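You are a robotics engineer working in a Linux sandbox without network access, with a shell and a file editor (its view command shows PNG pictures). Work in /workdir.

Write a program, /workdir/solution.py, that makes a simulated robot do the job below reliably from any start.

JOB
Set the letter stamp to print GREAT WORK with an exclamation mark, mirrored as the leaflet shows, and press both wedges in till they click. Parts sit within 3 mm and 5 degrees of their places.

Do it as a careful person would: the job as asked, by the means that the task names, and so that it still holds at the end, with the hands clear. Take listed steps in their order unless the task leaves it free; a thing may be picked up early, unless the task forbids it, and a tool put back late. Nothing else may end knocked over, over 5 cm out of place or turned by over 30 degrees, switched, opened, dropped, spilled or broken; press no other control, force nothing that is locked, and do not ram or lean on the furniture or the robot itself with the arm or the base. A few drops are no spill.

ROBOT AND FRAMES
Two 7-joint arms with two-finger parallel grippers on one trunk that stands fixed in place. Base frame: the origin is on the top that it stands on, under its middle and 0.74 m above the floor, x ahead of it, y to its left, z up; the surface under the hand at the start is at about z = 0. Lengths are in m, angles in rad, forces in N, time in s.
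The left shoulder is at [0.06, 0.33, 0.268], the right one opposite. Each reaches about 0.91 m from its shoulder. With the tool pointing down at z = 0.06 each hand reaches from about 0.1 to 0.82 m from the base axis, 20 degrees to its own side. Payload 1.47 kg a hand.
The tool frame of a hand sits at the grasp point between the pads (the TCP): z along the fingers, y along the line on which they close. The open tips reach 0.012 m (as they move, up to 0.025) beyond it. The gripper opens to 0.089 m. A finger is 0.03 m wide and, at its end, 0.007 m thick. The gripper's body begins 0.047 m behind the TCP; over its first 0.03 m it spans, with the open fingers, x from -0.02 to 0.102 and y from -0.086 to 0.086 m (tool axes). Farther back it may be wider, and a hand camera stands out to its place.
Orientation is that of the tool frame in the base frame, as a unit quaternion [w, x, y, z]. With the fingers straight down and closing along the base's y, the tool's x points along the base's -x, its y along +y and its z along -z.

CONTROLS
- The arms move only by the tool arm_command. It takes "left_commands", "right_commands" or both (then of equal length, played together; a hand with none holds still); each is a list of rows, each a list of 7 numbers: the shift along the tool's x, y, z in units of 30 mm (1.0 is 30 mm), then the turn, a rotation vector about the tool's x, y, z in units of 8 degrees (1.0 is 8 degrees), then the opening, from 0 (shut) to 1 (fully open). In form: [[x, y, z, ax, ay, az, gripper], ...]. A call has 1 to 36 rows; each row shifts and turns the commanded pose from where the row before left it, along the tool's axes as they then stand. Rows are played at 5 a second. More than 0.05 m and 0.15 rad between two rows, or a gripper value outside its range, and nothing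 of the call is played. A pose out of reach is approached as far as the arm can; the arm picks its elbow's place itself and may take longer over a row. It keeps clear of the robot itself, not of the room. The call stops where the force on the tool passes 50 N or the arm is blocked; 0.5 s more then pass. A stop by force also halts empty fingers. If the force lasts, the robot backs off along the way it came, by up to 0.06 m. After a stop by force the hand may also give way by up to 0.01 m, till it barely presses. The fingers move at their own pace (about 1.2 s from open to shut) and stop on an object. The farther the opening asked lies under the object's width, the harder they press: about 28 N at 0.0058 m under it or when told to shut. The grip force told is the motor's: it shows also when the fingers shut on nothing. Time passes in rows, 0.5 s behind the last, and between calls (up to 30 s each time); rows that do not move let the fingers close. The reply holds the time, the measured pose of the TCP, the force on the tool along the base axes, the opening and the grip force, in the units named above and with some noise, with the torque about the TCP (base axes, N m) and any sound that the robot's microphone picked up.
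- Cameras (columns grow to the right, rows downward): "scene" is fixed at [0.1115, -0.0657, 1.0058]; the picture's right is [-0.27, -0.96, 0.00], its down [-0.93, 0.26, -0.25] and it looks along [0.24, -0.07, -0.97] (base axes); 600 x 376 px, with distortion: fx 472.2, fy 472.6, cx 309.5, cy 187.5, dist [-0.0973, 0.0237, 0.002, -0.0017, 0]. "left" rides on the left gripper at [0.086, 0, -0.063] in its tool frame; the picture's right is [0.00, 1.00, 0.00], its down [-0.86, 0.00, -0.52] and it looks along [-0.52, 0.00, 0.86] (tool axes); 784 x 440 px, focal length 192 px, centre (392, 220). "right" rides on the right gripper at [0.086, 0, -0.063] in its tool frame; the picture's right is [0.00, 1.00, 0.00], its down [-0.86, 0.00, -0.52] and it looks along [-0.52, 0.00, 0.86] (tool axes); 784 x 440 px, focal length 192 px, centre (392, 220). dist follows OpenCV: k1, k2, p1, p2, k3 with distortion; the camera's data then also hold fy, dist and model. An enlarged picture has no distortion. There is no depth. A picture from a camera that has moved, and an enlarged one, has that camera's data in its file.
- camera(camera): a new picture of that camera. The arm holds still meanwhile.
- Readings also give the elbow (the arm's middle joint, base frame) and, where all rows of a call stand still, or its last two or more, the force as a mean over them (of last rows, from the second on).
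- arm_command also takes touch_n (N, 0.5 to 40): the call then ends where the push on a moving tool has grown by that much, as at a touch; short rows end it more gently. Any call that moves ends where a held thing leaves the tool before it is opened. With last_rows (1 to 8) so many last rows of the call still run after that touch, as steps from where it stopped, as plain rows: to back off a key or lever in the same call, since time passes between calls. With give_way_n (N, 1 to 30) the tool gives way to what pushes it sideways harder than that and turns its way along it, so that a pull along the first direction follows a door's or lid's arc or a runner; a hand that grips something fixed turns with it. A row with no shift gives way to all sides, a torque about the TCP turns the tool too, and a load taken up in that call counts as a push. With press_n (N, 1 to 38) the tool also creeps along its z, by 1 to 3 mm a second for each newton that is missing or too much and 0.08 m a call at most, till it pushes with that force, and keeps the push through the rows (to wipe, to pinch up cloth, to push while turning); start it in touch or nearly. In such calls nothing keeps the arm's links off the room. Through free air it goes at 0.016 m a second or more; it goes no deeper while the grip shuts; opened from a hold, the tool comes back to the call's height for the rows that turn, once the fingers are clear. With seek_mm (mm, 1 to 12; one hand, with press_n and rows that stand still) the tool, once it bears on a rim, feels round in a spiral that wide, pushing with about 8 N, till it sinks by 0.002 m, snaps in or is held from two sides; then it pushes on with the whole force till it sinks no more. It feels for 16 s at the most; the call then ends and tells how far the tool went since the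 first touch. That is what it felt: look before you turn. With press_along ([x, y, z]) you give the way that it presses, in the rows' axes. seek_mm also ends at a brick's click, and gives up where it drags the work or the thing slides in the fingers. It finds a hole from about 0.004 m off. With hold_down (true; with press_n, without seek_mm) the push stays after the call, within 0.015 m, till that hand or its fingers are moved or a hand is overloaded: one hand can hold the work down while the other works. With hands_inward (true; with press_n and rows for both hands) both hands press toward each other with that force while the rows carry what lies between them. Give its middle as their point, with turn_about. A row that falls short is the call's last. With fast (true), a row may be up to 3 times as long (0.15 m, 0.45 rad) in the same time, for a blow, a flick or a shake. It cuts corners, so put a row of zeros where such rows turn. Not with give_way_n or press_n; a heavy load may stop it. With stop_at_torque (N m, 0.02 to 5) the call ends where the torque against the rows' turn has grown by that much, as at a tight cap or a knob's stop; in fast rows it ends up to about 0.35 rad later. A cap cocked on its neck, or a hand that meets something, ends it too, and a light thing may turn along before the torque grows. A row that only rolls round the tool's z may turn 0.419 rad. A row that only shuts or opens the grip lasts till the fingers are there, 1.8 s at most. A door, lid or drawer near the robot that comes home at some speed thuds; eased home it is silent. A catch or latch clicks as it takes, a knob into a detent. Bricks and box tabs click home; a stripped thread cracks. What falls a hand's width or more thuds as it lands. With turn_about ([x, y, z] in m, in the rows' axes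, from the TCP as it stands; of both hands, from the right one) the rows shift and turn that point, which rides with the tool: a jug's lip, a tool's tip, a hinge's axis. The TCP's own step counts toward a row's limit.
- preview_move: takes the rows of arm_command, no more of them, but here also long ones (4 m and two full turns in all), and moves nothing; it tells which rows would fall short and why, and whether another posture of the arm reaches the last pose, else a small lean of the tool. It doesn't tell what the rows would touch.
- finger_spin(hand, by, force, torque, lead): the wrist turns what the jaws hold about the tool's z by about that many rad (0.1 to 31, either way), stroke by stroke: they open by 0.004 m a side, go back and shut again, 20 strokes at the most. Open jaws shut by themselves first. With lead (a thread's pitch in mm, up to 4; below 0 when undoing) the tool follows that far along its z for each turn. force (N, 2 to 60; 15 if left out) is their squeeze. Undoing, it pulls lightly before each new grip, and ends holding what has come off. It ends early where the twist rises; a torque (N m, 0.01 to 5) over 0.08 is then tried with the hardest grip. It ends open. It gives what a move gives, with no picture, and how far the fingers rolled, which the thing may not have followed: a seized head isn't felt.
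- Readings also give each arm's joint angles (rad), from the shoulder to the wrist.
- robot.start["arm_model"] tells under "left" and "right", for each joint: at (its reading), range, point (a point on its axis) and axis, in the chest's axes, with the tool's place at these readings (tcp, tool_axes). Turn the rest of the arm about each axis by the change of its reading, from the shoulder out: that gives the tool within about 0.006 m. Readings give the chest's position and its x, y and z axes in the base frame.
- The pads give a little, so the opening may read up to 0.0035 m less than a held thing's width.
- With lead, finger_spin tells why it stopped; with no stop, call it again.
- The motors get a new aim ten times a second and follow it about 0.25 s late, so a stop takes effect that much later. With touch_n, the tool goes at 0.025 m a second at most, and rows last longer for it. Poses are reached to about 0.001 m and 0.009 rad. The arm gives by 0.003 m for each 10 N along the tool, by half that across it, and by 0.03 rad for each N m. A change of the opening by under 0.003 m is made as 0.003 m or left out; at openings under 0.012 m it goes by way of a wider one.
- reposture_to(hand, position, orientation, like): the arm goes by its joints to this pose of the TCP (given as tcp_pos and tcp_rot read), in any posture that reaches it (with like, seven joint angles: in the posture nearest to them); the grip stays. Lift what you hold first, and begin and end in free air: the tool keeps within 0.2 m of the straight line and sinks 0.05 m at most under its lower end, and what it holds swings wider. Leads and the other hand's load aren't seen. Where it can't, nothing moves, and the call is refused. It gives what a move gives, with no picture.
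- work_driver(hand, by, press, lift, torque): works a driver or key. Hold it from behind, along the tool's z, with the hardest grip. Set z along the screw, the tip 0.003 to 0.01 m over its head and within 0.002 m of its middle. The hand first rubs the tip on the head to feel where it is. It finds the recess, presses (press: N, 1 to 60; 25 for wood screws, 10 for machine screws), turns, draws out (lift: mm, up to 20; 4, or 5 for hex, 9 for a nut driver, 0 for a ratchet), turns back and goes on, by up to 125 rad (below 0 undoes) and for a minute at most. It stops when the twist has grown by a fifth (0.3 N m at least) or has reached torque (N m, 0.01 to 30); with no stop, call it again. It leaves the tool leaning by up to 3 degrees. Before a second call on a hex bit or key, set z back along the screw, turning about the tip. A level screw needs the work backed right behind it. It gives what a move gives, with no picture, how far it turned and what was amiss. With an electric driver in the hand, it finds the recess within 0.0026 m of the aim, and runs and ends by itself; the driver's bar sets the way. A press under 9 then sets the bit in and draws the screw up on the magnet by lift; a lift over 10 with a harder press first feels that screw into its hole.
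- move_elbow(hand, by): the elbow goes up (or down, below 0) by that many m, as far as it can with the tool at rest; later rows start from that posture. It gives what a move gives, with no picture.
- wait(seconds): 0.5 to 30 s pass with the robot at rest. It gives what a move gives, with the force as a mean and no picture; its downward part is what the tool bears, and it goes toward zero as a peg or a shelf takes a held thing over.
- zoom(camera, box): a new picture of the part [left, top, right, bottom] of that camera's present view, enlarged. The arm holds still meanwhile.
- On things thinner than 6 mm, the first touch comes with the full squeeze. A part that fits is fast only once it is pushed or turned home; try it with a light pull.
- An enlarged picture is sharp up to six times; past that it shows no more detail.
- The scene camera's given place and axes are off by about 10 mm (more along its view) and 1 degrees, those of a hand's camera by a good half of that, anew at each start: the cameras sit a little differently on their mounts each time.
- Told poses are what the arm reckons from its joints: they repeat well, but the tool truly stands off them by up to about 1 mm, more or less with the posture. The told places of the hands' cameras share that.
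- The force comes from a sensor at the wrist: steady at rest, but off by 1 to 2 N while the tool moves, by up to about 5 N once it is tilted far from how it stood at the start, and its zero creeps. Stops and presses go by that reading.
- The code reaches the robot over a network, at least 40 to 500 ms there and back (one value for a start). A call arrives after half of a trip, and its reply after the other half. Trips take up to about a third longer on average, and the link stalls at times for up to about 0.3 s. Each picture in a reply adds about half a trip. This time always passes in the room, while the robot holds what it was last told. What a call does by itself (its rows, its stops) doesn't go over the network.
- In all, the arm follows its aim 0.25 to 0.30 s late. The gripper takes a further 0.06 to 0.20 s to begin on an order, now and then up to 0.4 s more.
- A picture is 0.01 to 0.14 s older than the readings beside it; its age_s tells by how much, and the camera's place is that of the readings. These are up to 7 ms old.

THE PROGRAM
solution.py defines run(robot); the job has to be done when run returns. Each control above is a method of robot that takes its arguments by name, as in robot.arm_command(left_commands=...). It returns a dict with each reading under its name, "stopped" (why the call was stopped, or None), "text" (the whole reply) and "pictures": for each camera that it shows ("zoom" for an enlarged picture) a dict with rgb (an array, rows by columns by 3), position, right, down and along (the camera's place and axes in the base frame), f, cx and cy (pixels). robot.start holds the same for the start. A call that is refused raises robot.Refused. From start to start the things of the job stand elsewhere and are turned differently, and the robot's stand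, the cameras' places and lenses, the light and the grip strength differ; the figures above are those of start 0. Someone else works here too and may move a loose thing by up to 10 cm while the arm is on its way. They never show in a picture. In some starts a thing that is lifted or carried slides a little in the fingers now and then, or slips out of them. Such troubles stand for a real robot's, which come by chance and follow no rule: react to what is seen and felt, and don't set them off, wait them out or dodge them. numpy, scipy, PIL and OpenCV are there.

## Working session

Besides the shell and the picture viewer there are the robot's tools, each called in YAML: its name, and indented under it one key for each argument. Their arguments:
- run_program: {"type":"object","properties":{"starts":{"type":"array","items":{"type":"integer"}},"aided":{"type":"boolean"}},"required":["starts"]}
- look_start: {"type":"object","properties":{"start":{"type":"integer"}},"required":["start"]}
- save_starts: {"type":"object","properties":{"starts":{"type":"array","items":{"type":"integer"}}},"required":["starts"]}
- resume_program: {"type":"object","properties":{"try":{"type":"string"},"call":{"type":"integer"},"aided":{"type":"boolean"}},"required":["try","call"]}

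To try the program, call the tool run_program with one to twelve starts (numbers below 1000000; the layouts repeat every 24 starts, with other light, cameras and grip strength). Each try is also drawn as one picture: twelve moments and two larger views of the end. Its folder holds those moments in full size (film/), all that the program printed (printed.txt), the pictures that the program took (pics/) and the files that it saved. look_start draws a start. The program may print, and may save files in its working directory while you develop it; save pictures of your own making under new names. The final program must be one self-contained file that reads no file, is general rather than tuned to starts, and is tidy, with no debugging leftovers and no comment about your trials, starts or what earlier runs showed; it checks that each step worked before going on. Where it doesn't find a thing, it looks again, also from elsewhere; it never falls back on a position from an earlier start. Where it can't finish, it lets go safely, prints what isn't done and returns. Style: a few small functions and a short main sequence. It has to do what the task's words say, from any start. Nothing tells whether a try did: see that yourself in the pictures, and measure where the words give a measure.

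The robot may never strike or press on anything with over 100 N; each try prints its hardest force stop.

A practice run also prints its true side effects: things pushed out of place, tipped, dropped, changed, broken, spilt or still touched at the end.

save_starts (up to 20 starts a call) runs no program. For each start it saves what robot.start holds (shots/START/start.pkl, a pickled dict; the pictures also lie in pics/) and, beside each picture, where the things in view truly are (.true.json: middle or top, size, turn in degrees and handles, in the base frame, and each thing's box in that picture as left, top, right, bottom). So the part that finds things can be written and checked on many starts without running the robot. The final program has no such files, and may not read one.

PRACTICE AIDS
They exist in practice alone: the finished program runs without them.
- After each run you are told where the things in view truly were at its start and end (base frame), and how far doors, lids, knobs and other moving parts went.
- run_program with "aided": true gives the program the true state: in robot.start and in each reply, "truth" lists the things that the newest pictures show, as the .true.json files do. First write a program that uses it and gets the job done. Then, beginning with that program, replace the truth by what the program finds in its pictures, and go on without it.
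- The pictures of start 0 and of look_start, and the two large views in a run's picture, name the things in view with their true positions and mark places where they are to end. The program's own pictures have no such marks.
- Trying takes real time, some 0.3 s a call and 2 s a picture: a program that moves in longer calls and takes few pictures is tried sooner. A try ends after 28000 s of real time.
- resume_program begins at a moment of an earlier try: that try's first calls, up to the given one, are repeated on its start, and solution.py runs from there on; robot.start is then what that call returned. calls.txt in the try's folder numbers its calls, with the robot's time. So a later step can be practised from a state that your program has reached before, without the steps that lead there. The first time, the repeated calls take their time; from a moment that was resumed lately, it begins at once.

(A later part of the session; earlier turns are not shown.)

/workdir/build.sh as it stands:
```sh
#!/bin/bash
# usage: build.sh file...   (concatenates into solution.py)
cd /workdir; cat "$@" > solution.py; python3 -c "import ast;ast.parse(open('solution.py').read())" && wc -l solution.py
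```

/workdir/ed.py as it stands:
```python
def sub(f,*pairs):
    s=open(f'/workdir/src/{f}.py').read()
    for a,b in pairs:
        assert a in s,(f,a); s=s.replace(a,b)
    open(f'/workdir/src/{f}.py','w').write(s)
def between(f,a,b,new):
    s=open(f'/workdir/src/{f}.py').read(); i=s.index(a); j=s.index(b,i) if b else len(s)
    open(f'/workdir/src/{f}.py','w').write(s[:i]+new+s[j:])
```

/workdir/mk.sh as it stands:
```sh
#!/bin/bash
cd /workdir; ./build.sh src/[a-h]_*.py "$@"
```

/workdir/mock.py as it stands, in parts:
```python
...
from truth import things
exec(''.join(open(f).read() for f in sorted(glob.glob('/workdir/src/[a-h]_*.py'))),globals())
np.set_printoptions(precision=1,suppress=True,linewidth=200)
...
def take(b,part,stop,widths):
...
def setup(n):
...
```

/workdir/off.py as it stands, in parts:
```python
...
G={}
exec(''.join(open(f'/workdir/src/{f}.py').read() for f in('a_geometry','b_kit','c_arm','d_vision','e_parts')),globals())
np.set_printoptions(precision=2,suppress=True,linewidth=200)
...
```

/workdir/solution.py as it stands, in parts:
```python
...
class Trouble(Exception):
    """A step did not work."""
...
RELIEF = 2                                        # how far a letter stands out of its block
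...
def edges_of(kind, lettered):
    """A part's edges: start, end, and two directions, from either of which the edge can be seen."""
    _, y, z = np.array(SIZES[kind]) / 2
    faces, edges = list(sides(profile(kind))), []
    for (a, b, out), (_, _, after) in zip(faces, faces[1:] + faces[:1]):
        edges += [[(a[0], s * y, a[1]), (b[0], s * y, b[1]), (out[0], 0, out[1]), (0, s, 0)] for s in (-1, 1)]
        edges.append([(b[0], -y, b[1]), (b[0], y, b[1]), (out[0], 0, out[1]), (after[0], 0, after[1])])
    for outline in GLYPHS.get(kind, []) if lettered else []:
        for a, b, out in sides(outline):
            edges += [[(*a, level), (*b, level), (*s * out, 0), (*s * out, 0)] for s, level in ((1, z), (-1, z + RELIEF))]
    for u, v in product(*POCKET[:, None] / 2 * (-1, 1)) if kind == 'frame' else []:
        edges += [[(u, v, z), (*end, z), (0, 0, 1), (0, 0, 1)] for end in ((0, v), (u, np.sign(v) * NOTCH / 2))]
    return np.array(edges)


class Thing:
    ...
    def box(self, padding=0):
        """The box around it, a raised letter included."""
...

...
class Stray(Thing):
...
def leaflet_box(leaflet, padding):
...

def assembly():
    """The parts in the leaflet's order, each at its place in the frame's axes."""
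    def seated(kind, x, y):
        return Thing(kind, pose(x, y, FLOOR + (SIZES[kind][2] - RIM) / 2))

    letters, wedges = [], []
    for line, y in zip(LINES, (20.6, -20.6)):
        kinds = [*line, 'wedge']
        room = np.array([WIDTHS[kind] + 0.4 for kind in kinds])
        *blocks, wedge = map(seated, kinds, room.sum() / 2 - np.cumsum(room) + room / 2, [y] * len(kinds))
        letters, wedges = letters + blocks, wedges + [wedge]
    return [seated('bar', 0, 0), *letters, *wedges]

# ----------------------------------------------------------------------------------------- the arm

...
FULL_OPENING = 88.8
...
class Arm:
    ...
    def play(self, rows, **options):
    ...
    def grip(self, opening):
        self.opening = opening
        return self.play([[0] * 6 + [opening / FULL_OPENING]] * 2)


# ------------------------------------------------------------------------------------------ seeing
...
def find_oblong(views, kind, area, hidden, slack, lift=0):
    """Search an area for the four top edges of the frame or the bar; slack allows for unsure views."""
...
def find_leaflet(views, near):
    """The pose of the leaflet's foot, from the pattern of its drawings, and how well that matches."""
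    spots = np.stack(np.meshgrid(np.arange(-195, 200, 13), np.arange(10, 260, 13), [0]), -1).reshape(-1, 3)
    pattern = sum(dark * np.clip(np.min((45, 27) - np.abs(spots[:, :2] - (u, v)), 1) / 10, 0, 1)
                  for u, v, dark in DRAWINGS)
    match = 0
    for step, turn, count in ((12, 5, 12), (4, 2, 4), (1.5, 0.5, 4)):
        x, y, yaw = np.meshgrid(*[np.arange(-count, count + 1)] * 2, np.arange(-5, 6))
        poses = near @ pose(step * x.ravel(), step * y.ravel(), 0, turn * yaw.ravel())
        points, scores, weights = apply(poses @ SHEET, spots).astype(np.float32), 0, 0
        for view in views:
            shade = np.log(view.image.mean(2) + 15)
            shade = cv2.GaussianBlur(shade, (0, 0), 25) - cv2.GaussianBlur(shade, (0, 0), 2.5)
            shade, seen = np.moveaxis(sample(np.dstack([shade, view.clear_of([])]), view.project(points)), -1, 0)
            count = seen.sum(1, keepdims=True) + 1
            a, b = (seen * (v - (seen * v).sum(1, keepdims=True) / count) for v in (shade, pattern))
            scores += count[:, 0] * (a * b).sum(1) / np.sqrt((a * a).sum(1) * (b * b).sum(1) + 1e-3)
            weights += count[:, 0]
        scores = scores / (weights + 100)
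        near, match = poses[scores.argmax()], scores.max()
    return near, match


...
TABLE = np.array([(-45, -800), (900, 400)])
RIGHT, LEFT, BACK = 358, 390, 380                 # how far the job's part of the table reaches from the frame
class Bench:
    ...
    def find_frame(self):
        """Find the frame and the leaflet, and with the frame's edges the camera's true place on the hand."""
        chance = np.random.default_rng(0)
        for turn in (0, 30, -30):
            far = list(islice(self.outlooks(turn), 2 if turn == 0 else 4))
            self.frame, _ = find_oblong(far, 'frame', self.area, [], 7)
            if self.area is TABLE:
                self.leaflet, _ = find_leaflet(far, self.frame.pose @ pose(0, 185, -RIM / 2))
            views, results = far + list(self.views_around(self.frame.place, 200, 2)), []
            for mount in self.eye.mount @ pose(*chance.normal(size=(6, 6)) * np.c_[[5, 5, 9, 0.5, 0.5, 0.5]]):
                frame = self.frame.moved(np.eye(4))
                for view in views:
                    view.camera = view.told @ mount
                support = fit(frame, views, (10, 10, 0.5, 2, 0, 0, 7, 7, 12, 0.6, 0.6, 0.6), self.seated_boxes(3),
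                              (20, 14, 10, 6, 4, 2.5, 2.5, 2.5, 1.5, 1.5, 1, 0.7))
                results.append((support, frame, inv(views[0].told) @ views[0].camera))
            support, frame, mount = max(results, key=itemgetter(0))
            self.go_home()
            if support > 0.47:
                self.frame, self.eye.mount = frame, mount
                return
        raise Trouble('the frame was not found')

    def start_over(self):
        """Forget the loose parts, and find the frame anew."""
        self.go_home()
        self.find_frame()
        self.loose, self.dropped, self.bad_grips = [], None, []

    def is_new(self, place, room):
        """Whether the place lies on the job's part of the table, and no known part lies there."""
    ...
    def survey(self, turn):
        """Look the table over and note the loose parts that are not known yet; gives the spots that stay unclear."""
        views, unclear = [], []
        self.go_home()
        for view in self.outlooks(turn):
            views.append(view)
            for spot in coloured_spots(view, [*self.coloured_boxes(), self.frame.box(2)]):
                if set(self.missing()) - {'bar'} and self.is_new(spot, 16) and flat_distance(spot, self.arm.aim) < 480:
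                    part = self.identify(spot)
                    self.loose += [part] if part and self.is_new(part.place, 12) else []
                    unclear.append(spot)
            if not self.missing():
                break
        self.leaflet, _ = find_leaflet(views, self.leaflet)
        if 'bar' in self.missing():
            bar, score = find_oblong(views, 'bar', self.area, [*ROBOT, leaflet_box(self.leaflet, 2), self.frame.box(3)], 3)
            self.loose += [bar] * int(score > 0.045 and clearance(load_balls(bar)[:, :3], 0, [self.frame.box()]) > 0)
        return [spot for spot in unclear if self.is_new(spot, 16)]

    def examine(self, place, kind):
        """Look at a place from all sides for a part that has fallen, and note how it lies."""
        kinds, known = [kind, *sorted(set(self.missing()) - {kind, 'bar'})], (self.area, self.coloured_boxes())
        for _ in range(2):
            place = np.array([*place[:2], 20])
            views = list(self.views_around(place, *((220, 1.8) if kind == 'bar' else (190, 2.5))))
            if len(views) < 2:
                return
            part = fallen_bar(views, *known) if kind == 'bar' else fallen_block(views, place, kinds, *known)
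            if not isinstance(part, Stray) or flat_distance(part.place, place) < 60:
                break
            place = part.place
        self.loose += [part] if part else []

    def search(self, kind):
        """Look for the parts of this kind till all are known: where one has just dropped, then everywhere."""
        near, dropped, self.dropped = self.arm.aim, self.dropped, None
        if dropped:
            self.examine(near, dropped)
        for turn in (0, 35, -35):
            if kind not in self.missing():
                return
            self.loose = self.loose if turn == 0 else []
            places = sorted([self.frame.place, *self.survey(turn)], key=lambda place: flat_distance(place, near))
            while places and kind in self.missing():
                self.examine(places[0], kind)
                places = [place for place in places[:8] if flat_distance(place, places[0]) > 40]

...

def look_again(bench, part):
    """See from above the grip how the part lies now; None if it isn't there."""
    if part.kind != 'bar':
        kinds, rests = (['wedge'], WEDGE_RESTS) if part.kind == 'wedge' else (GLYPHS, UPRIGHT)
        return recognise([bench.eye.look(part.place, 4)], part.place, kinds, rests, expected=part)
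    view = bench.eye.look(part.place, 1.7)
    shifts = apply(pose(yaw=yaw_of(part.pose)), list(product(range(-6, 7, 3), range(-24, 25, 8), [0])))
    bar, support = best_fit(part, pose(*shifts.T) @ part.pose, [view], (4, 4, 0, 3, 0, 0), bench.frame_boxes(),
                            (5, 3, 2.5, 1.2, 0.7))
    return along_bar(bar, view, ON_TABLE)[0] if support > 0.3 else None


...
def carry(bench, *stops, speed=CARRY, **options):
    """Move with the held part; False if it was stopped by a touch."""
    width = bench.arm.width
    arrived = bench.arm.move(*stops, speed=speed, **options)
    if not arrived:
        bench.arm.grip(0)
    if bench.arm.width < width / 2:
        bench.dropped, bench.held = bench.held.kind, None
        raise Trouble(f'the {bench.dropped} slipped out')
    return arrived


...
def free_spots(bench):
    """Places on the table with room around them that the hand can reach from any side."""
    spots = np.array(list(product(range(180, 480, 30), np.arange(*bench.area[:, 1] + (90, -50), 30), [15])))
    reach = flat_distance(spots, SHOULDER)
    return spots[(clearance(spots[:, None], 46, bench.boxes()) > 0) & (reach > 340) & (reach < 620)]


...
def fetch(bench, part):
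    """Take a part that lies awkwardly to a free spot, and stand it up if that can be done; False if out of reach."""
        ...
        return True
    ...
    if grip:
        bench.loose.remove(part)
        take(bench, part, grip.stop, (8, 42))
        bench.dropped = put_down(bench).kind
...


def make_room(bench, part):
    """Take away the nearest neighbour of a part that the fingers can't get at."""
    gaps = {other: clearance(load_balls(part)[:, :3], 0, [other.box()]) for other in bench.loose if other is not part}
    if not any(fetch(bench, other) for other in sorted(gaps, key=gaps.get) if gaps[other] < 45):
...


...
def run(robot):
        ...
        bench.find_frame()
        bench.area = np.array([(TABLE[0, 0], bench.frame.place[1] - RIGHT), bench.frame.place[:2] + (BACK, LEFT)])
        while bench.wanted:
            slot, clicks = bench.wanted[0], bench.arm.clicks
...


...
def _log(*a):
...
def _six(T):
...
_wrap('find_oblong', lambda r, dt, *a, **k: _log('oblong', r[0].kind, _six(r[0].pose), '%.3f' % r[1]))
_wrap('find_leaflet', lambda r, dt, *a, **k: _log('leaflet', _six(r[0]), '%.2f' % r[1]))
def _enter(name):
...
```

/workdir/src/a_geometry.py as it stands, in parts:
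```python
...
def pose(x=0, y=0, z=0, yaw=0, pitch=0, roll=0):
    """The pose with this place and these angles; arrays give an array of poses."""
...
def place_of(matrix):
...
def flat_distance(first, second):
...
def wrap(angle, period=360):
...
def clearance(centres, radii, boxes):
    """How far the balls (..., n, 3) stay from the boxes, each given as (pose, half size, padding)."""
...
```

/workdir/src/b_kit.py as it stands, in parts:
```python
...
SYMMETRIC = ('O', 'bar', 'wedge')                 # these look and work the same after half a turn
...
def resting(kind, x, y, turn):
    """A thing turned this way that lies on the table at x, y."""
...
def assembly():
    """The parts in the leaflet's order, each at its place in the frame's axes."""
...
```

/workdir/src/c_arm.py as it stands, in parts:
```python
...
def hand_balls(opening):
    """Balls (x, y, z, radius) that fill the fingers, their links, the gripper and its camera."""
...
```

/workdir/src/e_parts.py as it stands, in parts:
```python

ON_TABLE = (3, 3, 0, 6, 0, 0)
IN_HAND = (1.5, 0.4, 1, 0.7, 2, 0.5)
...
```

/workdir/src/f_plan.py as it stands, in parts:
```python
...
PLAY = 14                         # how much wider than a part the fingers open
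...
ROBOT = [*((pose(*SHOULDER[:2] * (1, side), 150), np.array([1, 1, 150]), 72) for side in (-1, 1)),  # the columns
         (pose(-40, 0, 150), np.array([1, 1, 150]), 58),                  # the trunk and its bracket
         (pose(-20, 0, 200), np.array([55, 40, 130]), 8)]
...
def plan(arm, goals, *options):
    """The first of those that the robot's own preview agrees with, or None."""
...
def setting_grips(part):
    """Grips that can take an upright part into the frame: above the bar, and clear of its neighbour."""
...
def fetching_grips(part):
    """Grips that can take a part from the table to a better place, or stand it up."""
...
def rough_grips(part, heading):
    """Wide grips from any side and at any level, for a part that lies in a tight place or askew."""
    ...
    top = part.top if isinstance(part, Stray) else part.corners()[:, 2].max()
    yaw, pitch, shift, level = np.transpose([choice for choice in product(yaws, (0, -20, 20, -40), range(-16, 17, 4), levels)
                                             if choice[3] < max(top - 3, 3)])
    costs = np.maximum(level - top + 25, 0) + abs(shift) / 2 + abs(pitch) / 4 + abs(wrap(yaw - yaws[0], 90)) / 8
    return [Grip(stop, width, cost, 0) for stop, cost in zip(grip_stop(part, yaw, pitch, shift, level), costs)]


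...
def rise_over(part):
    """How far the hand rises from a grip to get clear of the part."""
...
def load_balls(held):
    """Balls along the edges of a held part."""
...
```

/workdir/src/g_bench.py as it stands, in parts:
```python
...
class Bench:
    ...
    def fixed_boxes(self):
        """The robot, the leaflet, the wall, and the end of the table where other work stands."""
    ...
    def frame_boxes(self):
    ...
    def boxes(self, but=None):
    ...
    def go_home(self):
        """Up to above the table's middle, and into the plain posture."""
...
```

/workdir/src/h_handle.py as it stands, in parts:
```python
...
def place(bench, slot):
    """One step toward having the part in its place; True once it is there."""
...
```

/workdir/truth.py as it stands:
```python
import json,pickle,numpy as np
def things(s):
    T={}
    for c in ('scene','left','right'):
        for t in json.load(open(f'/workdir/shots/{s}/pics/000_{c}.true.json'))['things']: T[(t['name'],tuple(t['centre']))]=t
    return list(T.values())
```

```bash
cd /workdir && grep -h -o "heard: [a-z ,]*" runs/01*/log.txt | sort | uniq -c; cat > t26.py <<'E'
from mock import *
import sys
def reach(b,part):
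    arm=b.arm
    for tag,grips in (('S',lambda:setting_grips(part)),('f',lambda:fetching_grips(part)),('r',lambda:rough_grips(part,-90))):
        g=grips()
        if not g: continue
        stops,widths,costs,_=map(np.array,zip(*g))
        balls=np.r_[hand_balls(widths.max()+PLAY),hand_balls(widths.min()/2)]
        if plan(arm,stops,costs,rise_over(part),balls,b.boxes(but=part)): return tag
    return '#'
n=int(sys.argv[1]); R,b=setup(n); LOG=[]; pts=[p.place for p in b.loose]; b.loose=[]; b.go_home(); rng=np.random.default_rng(0)
print('frame',b.frame.place,'leaflet',b.leaflet[:2,3])
ys=np.arange(b.area[1,1]-10,b.area[0,1],-30)
print('     '+''.join('%-6d'%y for y in ys[::3]))
for x in np.arange(b.area[1,0]-15,-45,-30):
    row=''
    for y in ys:
        part=resting('R',x,y,pose(yaw=rng.uniform(0,360)))
        if clearance(part.place[None],12,[*[(a,h,0) for a,h,_ in b.fixed_boxes()[4:]],*b.frame_boxes()])<0 or clearance(part.place[None],0,ROBOT)<0: row+='  '; continue
        row+=reach(b,part)+('*' if min(flat_distance(part.place,p) for p in pts)<20 else ' ')
    print('%4d'%x,row,flush=True)
E
python3 t26.py 7 > /tmp/r7.txt & python3 t26.py 5 > /tmp/r5.txt; wait; cat /tmp/r7.txt /tmp/r5.txt
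```

```text
     44 heard: snap
frame [285.  -60.   11.1] leaflet [466. -38.]
     320   230   140   50    -40   -130  -220  -310  -400  
 650   r r # #                               # r r r r 
 620   r f r #                               f r f f f 
 590   r r r #                               f f S S f 
 560   f f f #                               f S*S S S 
 530   r f f r                               f S*S S S 
 500   f f f r                               f S S S S 
 470   f S S S                               f S S S S 
 440   f S S S S S S f f S f S f f S f f S S S S S S S 
 410   f f S S S S S S S S S S S S*S S S S S S S S S S 
 380   f f f S S S S S S S*S S*S*S S S S S*S*S S S S S 
 350   f S S S S S S S S f r f f r S S S S S S S S S S 
 320   f S S S S S*S S f             r S S S S S S S S 
 290   f S f S S S S S                 S S S S S S S S 
 260   f S S S S S S S                 S S f f f f f f 
 230   f S f S S S S S S             S f f f f f*f f f 
 200   f S S S S S S S S S S S*S*S S S f f f f f f f f 
 170 r f f S S S S S S S S S S S S S f f f*f f f f f f 
 140 # f f f S S S S*S S*S S S S S f*f f f f f # # r f 
 110     r f S S S S S S S S S S S f f f f f         f 
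  80       f f S S S f f f f f f S f f f f #           
  50       r f S S S f r r r r f f f f f*r #           
  20     r f S S S S f r # # # # r f f f f #         # 
 -10   r f S S f S f f         # r f f f f f #     # # 
 -40 r f f S f S S f r         # f S f f f f # # # # # 
frame [ 335.  -310.    11.1] leaflet [ 518. -346.]
     70    -20   -110  -200  -290  -380  -470  -560  -650  
 700   r r f r r #                               # r r 
 670   r f f f f r                               r f f 
 640   S f f S f r                               f f S 
 610   f S S S S f                               f f S 
 580   S S S S f*f                               f f S 
 550   f S S S f f                               f S*S 
 520   f S S S S S                               f S*S 
 490   f S S S S S S S S S S S S S S S S S S f S S S S 
 460   f S S S S S S S S*S S S S*S*S S f S*S S S S S S 
 430   f S S S S S S S S S S S S S S S S S S S S S S S 
 400   f S S S S S S S S f r f f r S S S S S S S S S S 
 370   f S S S S S S S*f             r S S S S S*S S S 
 340   f S*S*S S S S S                 S S S S S S S S 
 310   f f S S S S S S                 S S S S S S S S 
 280   f S S S S S S S S             S S S S S S S S S 
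 250   f S S S S S S S S*f f f f f f f*f*S S S S S S S 
 220   f S S S S S S f f*f f f f f f f f f S S S S S S 
 190   f S S S S S S f f f f f f f f f f f f S S S S S 
 160 f f S S S S S f f f*f f f f f f f f f f S S S S S 
 130 f S S S S S S*f f f*f f #     # f f f f f S S S S 
 100 f f f f S S f f f f f #         # f f f f S S S S 
  70 f f r f f f S f f f f           # f f f f S S S S 
  40 f r r r r f S f f f f           # f f f f S S S S 
  10 f #     # f S f f f r #         # f f f f S S S S 
 -20 r         r f f f f f f # # # # r f f f f S S S S 
```

```bash
cd /workdir && python3 - <<'E'
from ed import *
sub('b_kit',("""            edges += [[(*a, level), (*b, level), (*s * out, 0), (*s * out, 0)] for s, level in ((1, z), (-1, z + RELIEF))]
""","""            for side, level in ((out, z), (-out, z + RELIEF)):
                edges.append([(*a, level), (*b, level), (*side, 0), (*side, 0)])
"""),("""    return [seated('bar', 0, 0), *letters, *wedges]
""","""    return [seated('bar', 0, 0), *letters, *wedges]

"""))
sub('c_arm',("        return self.play([[0] * 6 + [opening / FULL_OPENING]] * 2)\n","        return self.play([[0] * 6 + [opening / FULL_OPENING]] * 2)\n\n"))
sub('f_plan',("""    yaw, pitch, shift, level = np.transpose([choice for choice in product(yaws, (0, -20, 20, -40), range(-16, 17, 4), levels)
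                                             if choice[3] < max(top - 3, 3)])
""","""    levels = [level for level in levels if level < max(top - 3, 3)]
    yaw, pitch, shift, level = np.transpose(list(product(yaws, (0, -20, 20, -40), range(-16, 17, 4), levels)))
"""))
sub('g_bench',("""            bar, score = find_oblong(views, 'bar', self.area, [*ROBOT, leaflet_box(self.leaflet, 2), self.frame.box(3)], 3)
            self.loose += [bar] * int(score > 0.045 and clearance(load_balls(bar)[:, :3], 0, [self.frame.box()]) > 0)
""","""            hidden = [*ROBOT, leaflet_box(self.leaflet, 2), self.frame.box(3)]
            bar, score = find_oblong(views, 'bar', self.area, hidden, 3)
            if score > 0.045 and gap_between(bar, self.frame) > 0:
                self.loose.append(bar)
"""),
("""                    self.loose += [part] if part and self.is_new(part.place, 12) else []
""","""                    if part and self.is_new(part.place, 12):
                        self.loose.append(part)
"""),
("""        self.loose += [part] if part else []
""","""        if part:
            self.loose.append(part)
"""),
("""            self.loose = self.loose if turn == 0 else []
""","""            if turn:
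                self.loose.clear()
"""),
("""            self.frame, _ = find_oblong(far, 'frame', self.area, [], 7)
""","""            if not far:
                continue
            self.frame, _ = find_oblong(far, 'frame', self.area, [], 7)
"""),
("""        self.leaflet, _ = find_leaflet(views, self.leaflet)
""","""        if not views:
            raise Trouble('the table could not be looked over')
        self.leaflet = find_leaflet(views, self.leaflet)
"""),
("self.leaflet, _ = find_leaflet(far,","self.leaflet = find_leaflet(far,"),
('''    def start_over(self):''','''    def mark_out(self):
        """Take the job's part of the table to lie around the frame, as far as the wall and the other work."""
        x, y, _ = self.frame.place
        self.area = np.array([(TABLE[0, 0], y - RIGHT), (x + BACK, y + LEFT)])

    def start_over(self):'''))
sub('d_vision',('''from the pattern of its drawings, and how well that matches."""''','''from the pattern of its drawings."""'''),
("    match = 0\n",""),
("""        scores = scores / (weights + 100)
        near, match = poses[scores.argmax()], scores.max()
    return near, match
""","""        near = poses[np.argmax(scores / (weights + 100))]
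    return near
"""),
("""    for step, turn, count in ((12, 5, 12), (4, 2, 4), (1.5, 0.5, 4)):
        x, y, yaw = np.meshgrid(*[np.arange(-count, count + 1)] * 2, np.arange(-5, 6))""",
"""    for step, turn, steps in ((12, 5, 12), (4, 2, 4), (1.5, 0.5, 4)):
        x, y, yaw = np.meshgrid(*[np.arange(-steps, steps + 1)] * 2, np.arange(-5, 6))"""))
sub('x_debug',("_log('leaflet', _six(r[0]), '%.2f' % r[1])","_log('leaflet', _six(r))"))
s=open('src/f_plan.py').read().rstrip('\n')+'''


def gap_between(part, other):
    return clearance(load_balls(part)[:, :3], 0, [other.box()])
'''
open('src/f_plan.py','w').write(s)
sub('h_handle',("""    width = bench.arm.width
    arrived""","""    arrived"""),("if bench.arm.width < width / 2:","if bench.arm.width < THINNEST:"),
("take(bench, part, grip.stop, (8, 42))","take(bench, part, grip.stop, (THINNEST, 42))"),
("def look_again(bench, part):","THINNEST = 7                      # fingers that shut farther than this are empty\n\n\ndef look_again(bench, part):"),
("    return spots[(clearance(spots[:, None], 46, bench.boxes()) > 0) & (reach > 340) & (reach < 620)]",
 "    room = clearance(spots[:, None], 0, bench.boxes()) * ((reach > 340) & (reach < 620))\n    return spots[room >= min(46, room.max() - 10)]"),
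("gaps = {other: clearance(load_balls(part)[:, :3], 0, [other.box()]) for other in bench.loose if other is not part}","gaps = {other: gap_between(part, other) for other in bench.loose if other is not part}"),
("        bench.area = np.array([(TABLE[0, 0], bench.frame.place[1] - RIGHT), bench.frame.place[:2] + (BACK, LEFT)])\n","        bench.mark_out()\n"))
# even spacing between the sections
import glob,re
for f in sorted(glob.glob('src/[a-h]_*.py')):
    s=open(f).read().strip('\n')+'\n'
    s=re.sub(r'\n{4,}','\n\n\n',s)
    open(f,'w').write(('' if 'a_geo' in f else '\n\n')+s)
E
sed -i '1,3{s/^ON_TABLE/# ------------------------------------------------------------------------------- telling the parts\n# How far a fit may move a part, as x, y, z, yaw, pitch, roll.\n\nON_TABLE/}' src/e_parts.py; head -12 src/e_parts.py; ./mk.sh; awk 'length>120 {print FNR": "length}' solution.py; python3 - <<'E'
import ast,collections
t=ast.parse(open('/workdir/solution.py').read())
used=collections.Counter([n.id for n in ast.walk(t) if isinstance(n,ast.Name) and isinstance(n.ctx,ast.Load)]+[n.attr for n in ast.walk(t) if isinstance(n,ast.Attribute) and isinstance(n.ctx,ast.Load)])
defs=[n.name for n in ast.walk(t) if isinstance(n,(ast.FunctionDef,ast.ClassDef))]+[a.asname or a.name for n in ast.walk(t) if isinstance(n,(ast.Import,ast.ImportFrom)) for a in n.names]+[n.id for n in ast.walk(t) if isinstance(n,ast.Name) and isinstance(n.ctx,ast.Store)]+[n.attr for n in ast.walk(t) if isinstance(n,ast.Attribute) and isinstance(n.ctx,ast.Store)]
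print('unused',sorted({d for d in defs if not used[d]}))
print('long',[(n.name,n.end_lineno-n.lineno) for n in ast.walk(t) if isinstance(n,ast.FunctionDef) and n.end_lineno-n.lineno>22])
E
python3 mock.py 2 5 10
```

```text
# ------------------------------------------------------------------------------- telling the parts
# How far a fit may move a part, as x, y, z, yaw, pitch, roll.

ON_TABLE = (3, 3, 0, 6, 0, 0)
IN_HAND = (1.5, 0.4, 1, 0.7, 2, 0.5)
IN_FRAME = (2, 1, 0.7, 3, 2, 2)
ANYHOW = (5, 5, 5, 4, 4, 10)


def hues(view):
1418 solution.py
unused ['_', 'run']
long [('find_oblong', 32), ('fit', 34), ('find_frame', 23)]
2 missing [] bar-0 G-12 >[ 423. -254.]-12 G+0 R-12 >[ 423. -232.]-12 R-0 E-0 A-22 >[ 425. -220.]-22 A+0 T-0 W-0 O-0 R+22 >[245.  20.]+22 R+0 K-0 !-0 wedge+22 >[192.  -9.]-68 wedge-0 wedge-0 >[240. -18.]+0 wedge+22 >[231.  24.]-68 wedge-0 bad 0 t 548 cpu 9
5 missing ['E'] bar-0 G-0 R-0 >[450. -98.]+0 R-0 A-0 T+22 >[338. -93.]+22 T+0 W-0 O-0 R-0 K-12 >[ 393. -454.]-12 K+0 !+0 wedge+22 >[ 450. -314.]-68 wedge-0 wedge+12 >[ 361. -127.]+12 wedge+22 >[ 369. -146.]-68 wedge-0 bad 0 t 498 cpu 7
10 missing [] bar-0 G-0 R-12 >[ 395. -148.]-12 R-0 E-0 A+12 >[177.   6.]+12 A-0 T-0 W+22 >[185.  10.]+22 W+0 O-0 R-0 K+0 !-0 wedge+22 >[261. 104.]-68 wedge-0 wedge-0 >[390.   2.]-0 wedge+22 >[390.  -4.]-68 wedge-0 bad 0 t 553 cpu 8
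```

```bash
cd /workdir && rm -rf /tmp/src_016 && cp -r src /tmp/src_016 && ./mk.sh src/x_debug.py && cat > chk.py <<'E'
"""Reads a pasted 'truly, at the end' line or a run folder's result and measures the parts against their places."""
import sys,re,glob,numpy as np
exec(''.join(open(f'/workdir/src/{f}.py').read() for f in('a_geometry','b_kit')),globals())
def check(line):
    T=[(m[0].strip(),np.array(eval(m[1]))*1000,float(m[2])) for m in re.findall(r'([a-z ]+) middle (\[[^\]]*\]), turned (\S+) degrees',line)]
    fr=[t for t in T if t[0]=='letter frame'][0]; F=pose(*fr[1],fr[2]); worst=[0,0]; bad=[]
    for s in assembly():
        nm={'bar':'line bar','wedge':'locking wedge','!':'exclamation mark block'}.get(s.kind,f'letter {s.kind.lower()} block')
        due=place_of(F@s.pose); c=[t for t in T if t[0]==nm]
        if not c: bad.append(s.kind+'?'); continue
        t=min(c,key=lambda t:np.linalg.norm(t[1]-due)); d=np.linalg.norm((t[1]-due)[:2]); a=abs(wrap(t[2]-fr[2],180 if s.kind in SYMMETRIC else 360))
        z={'bar':19,'wedge':24}.get(s.kind,26); worst=[max(worst[0],d),max(worst[1],a)]
        if d>3 or a>5 or abs(t[1][2]-z)>1.1: bad.append(s.kind)
    return 'worst %.1f mm %.0f deg'%tuple(worst),bad
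E
ls runs/015_start26 | grep -v -E "^o[0-9]|pkl"
```

```text
1503 solution.py
calls.txt
film
film.png
log.txt
pics
printed.txt
solution.py
```

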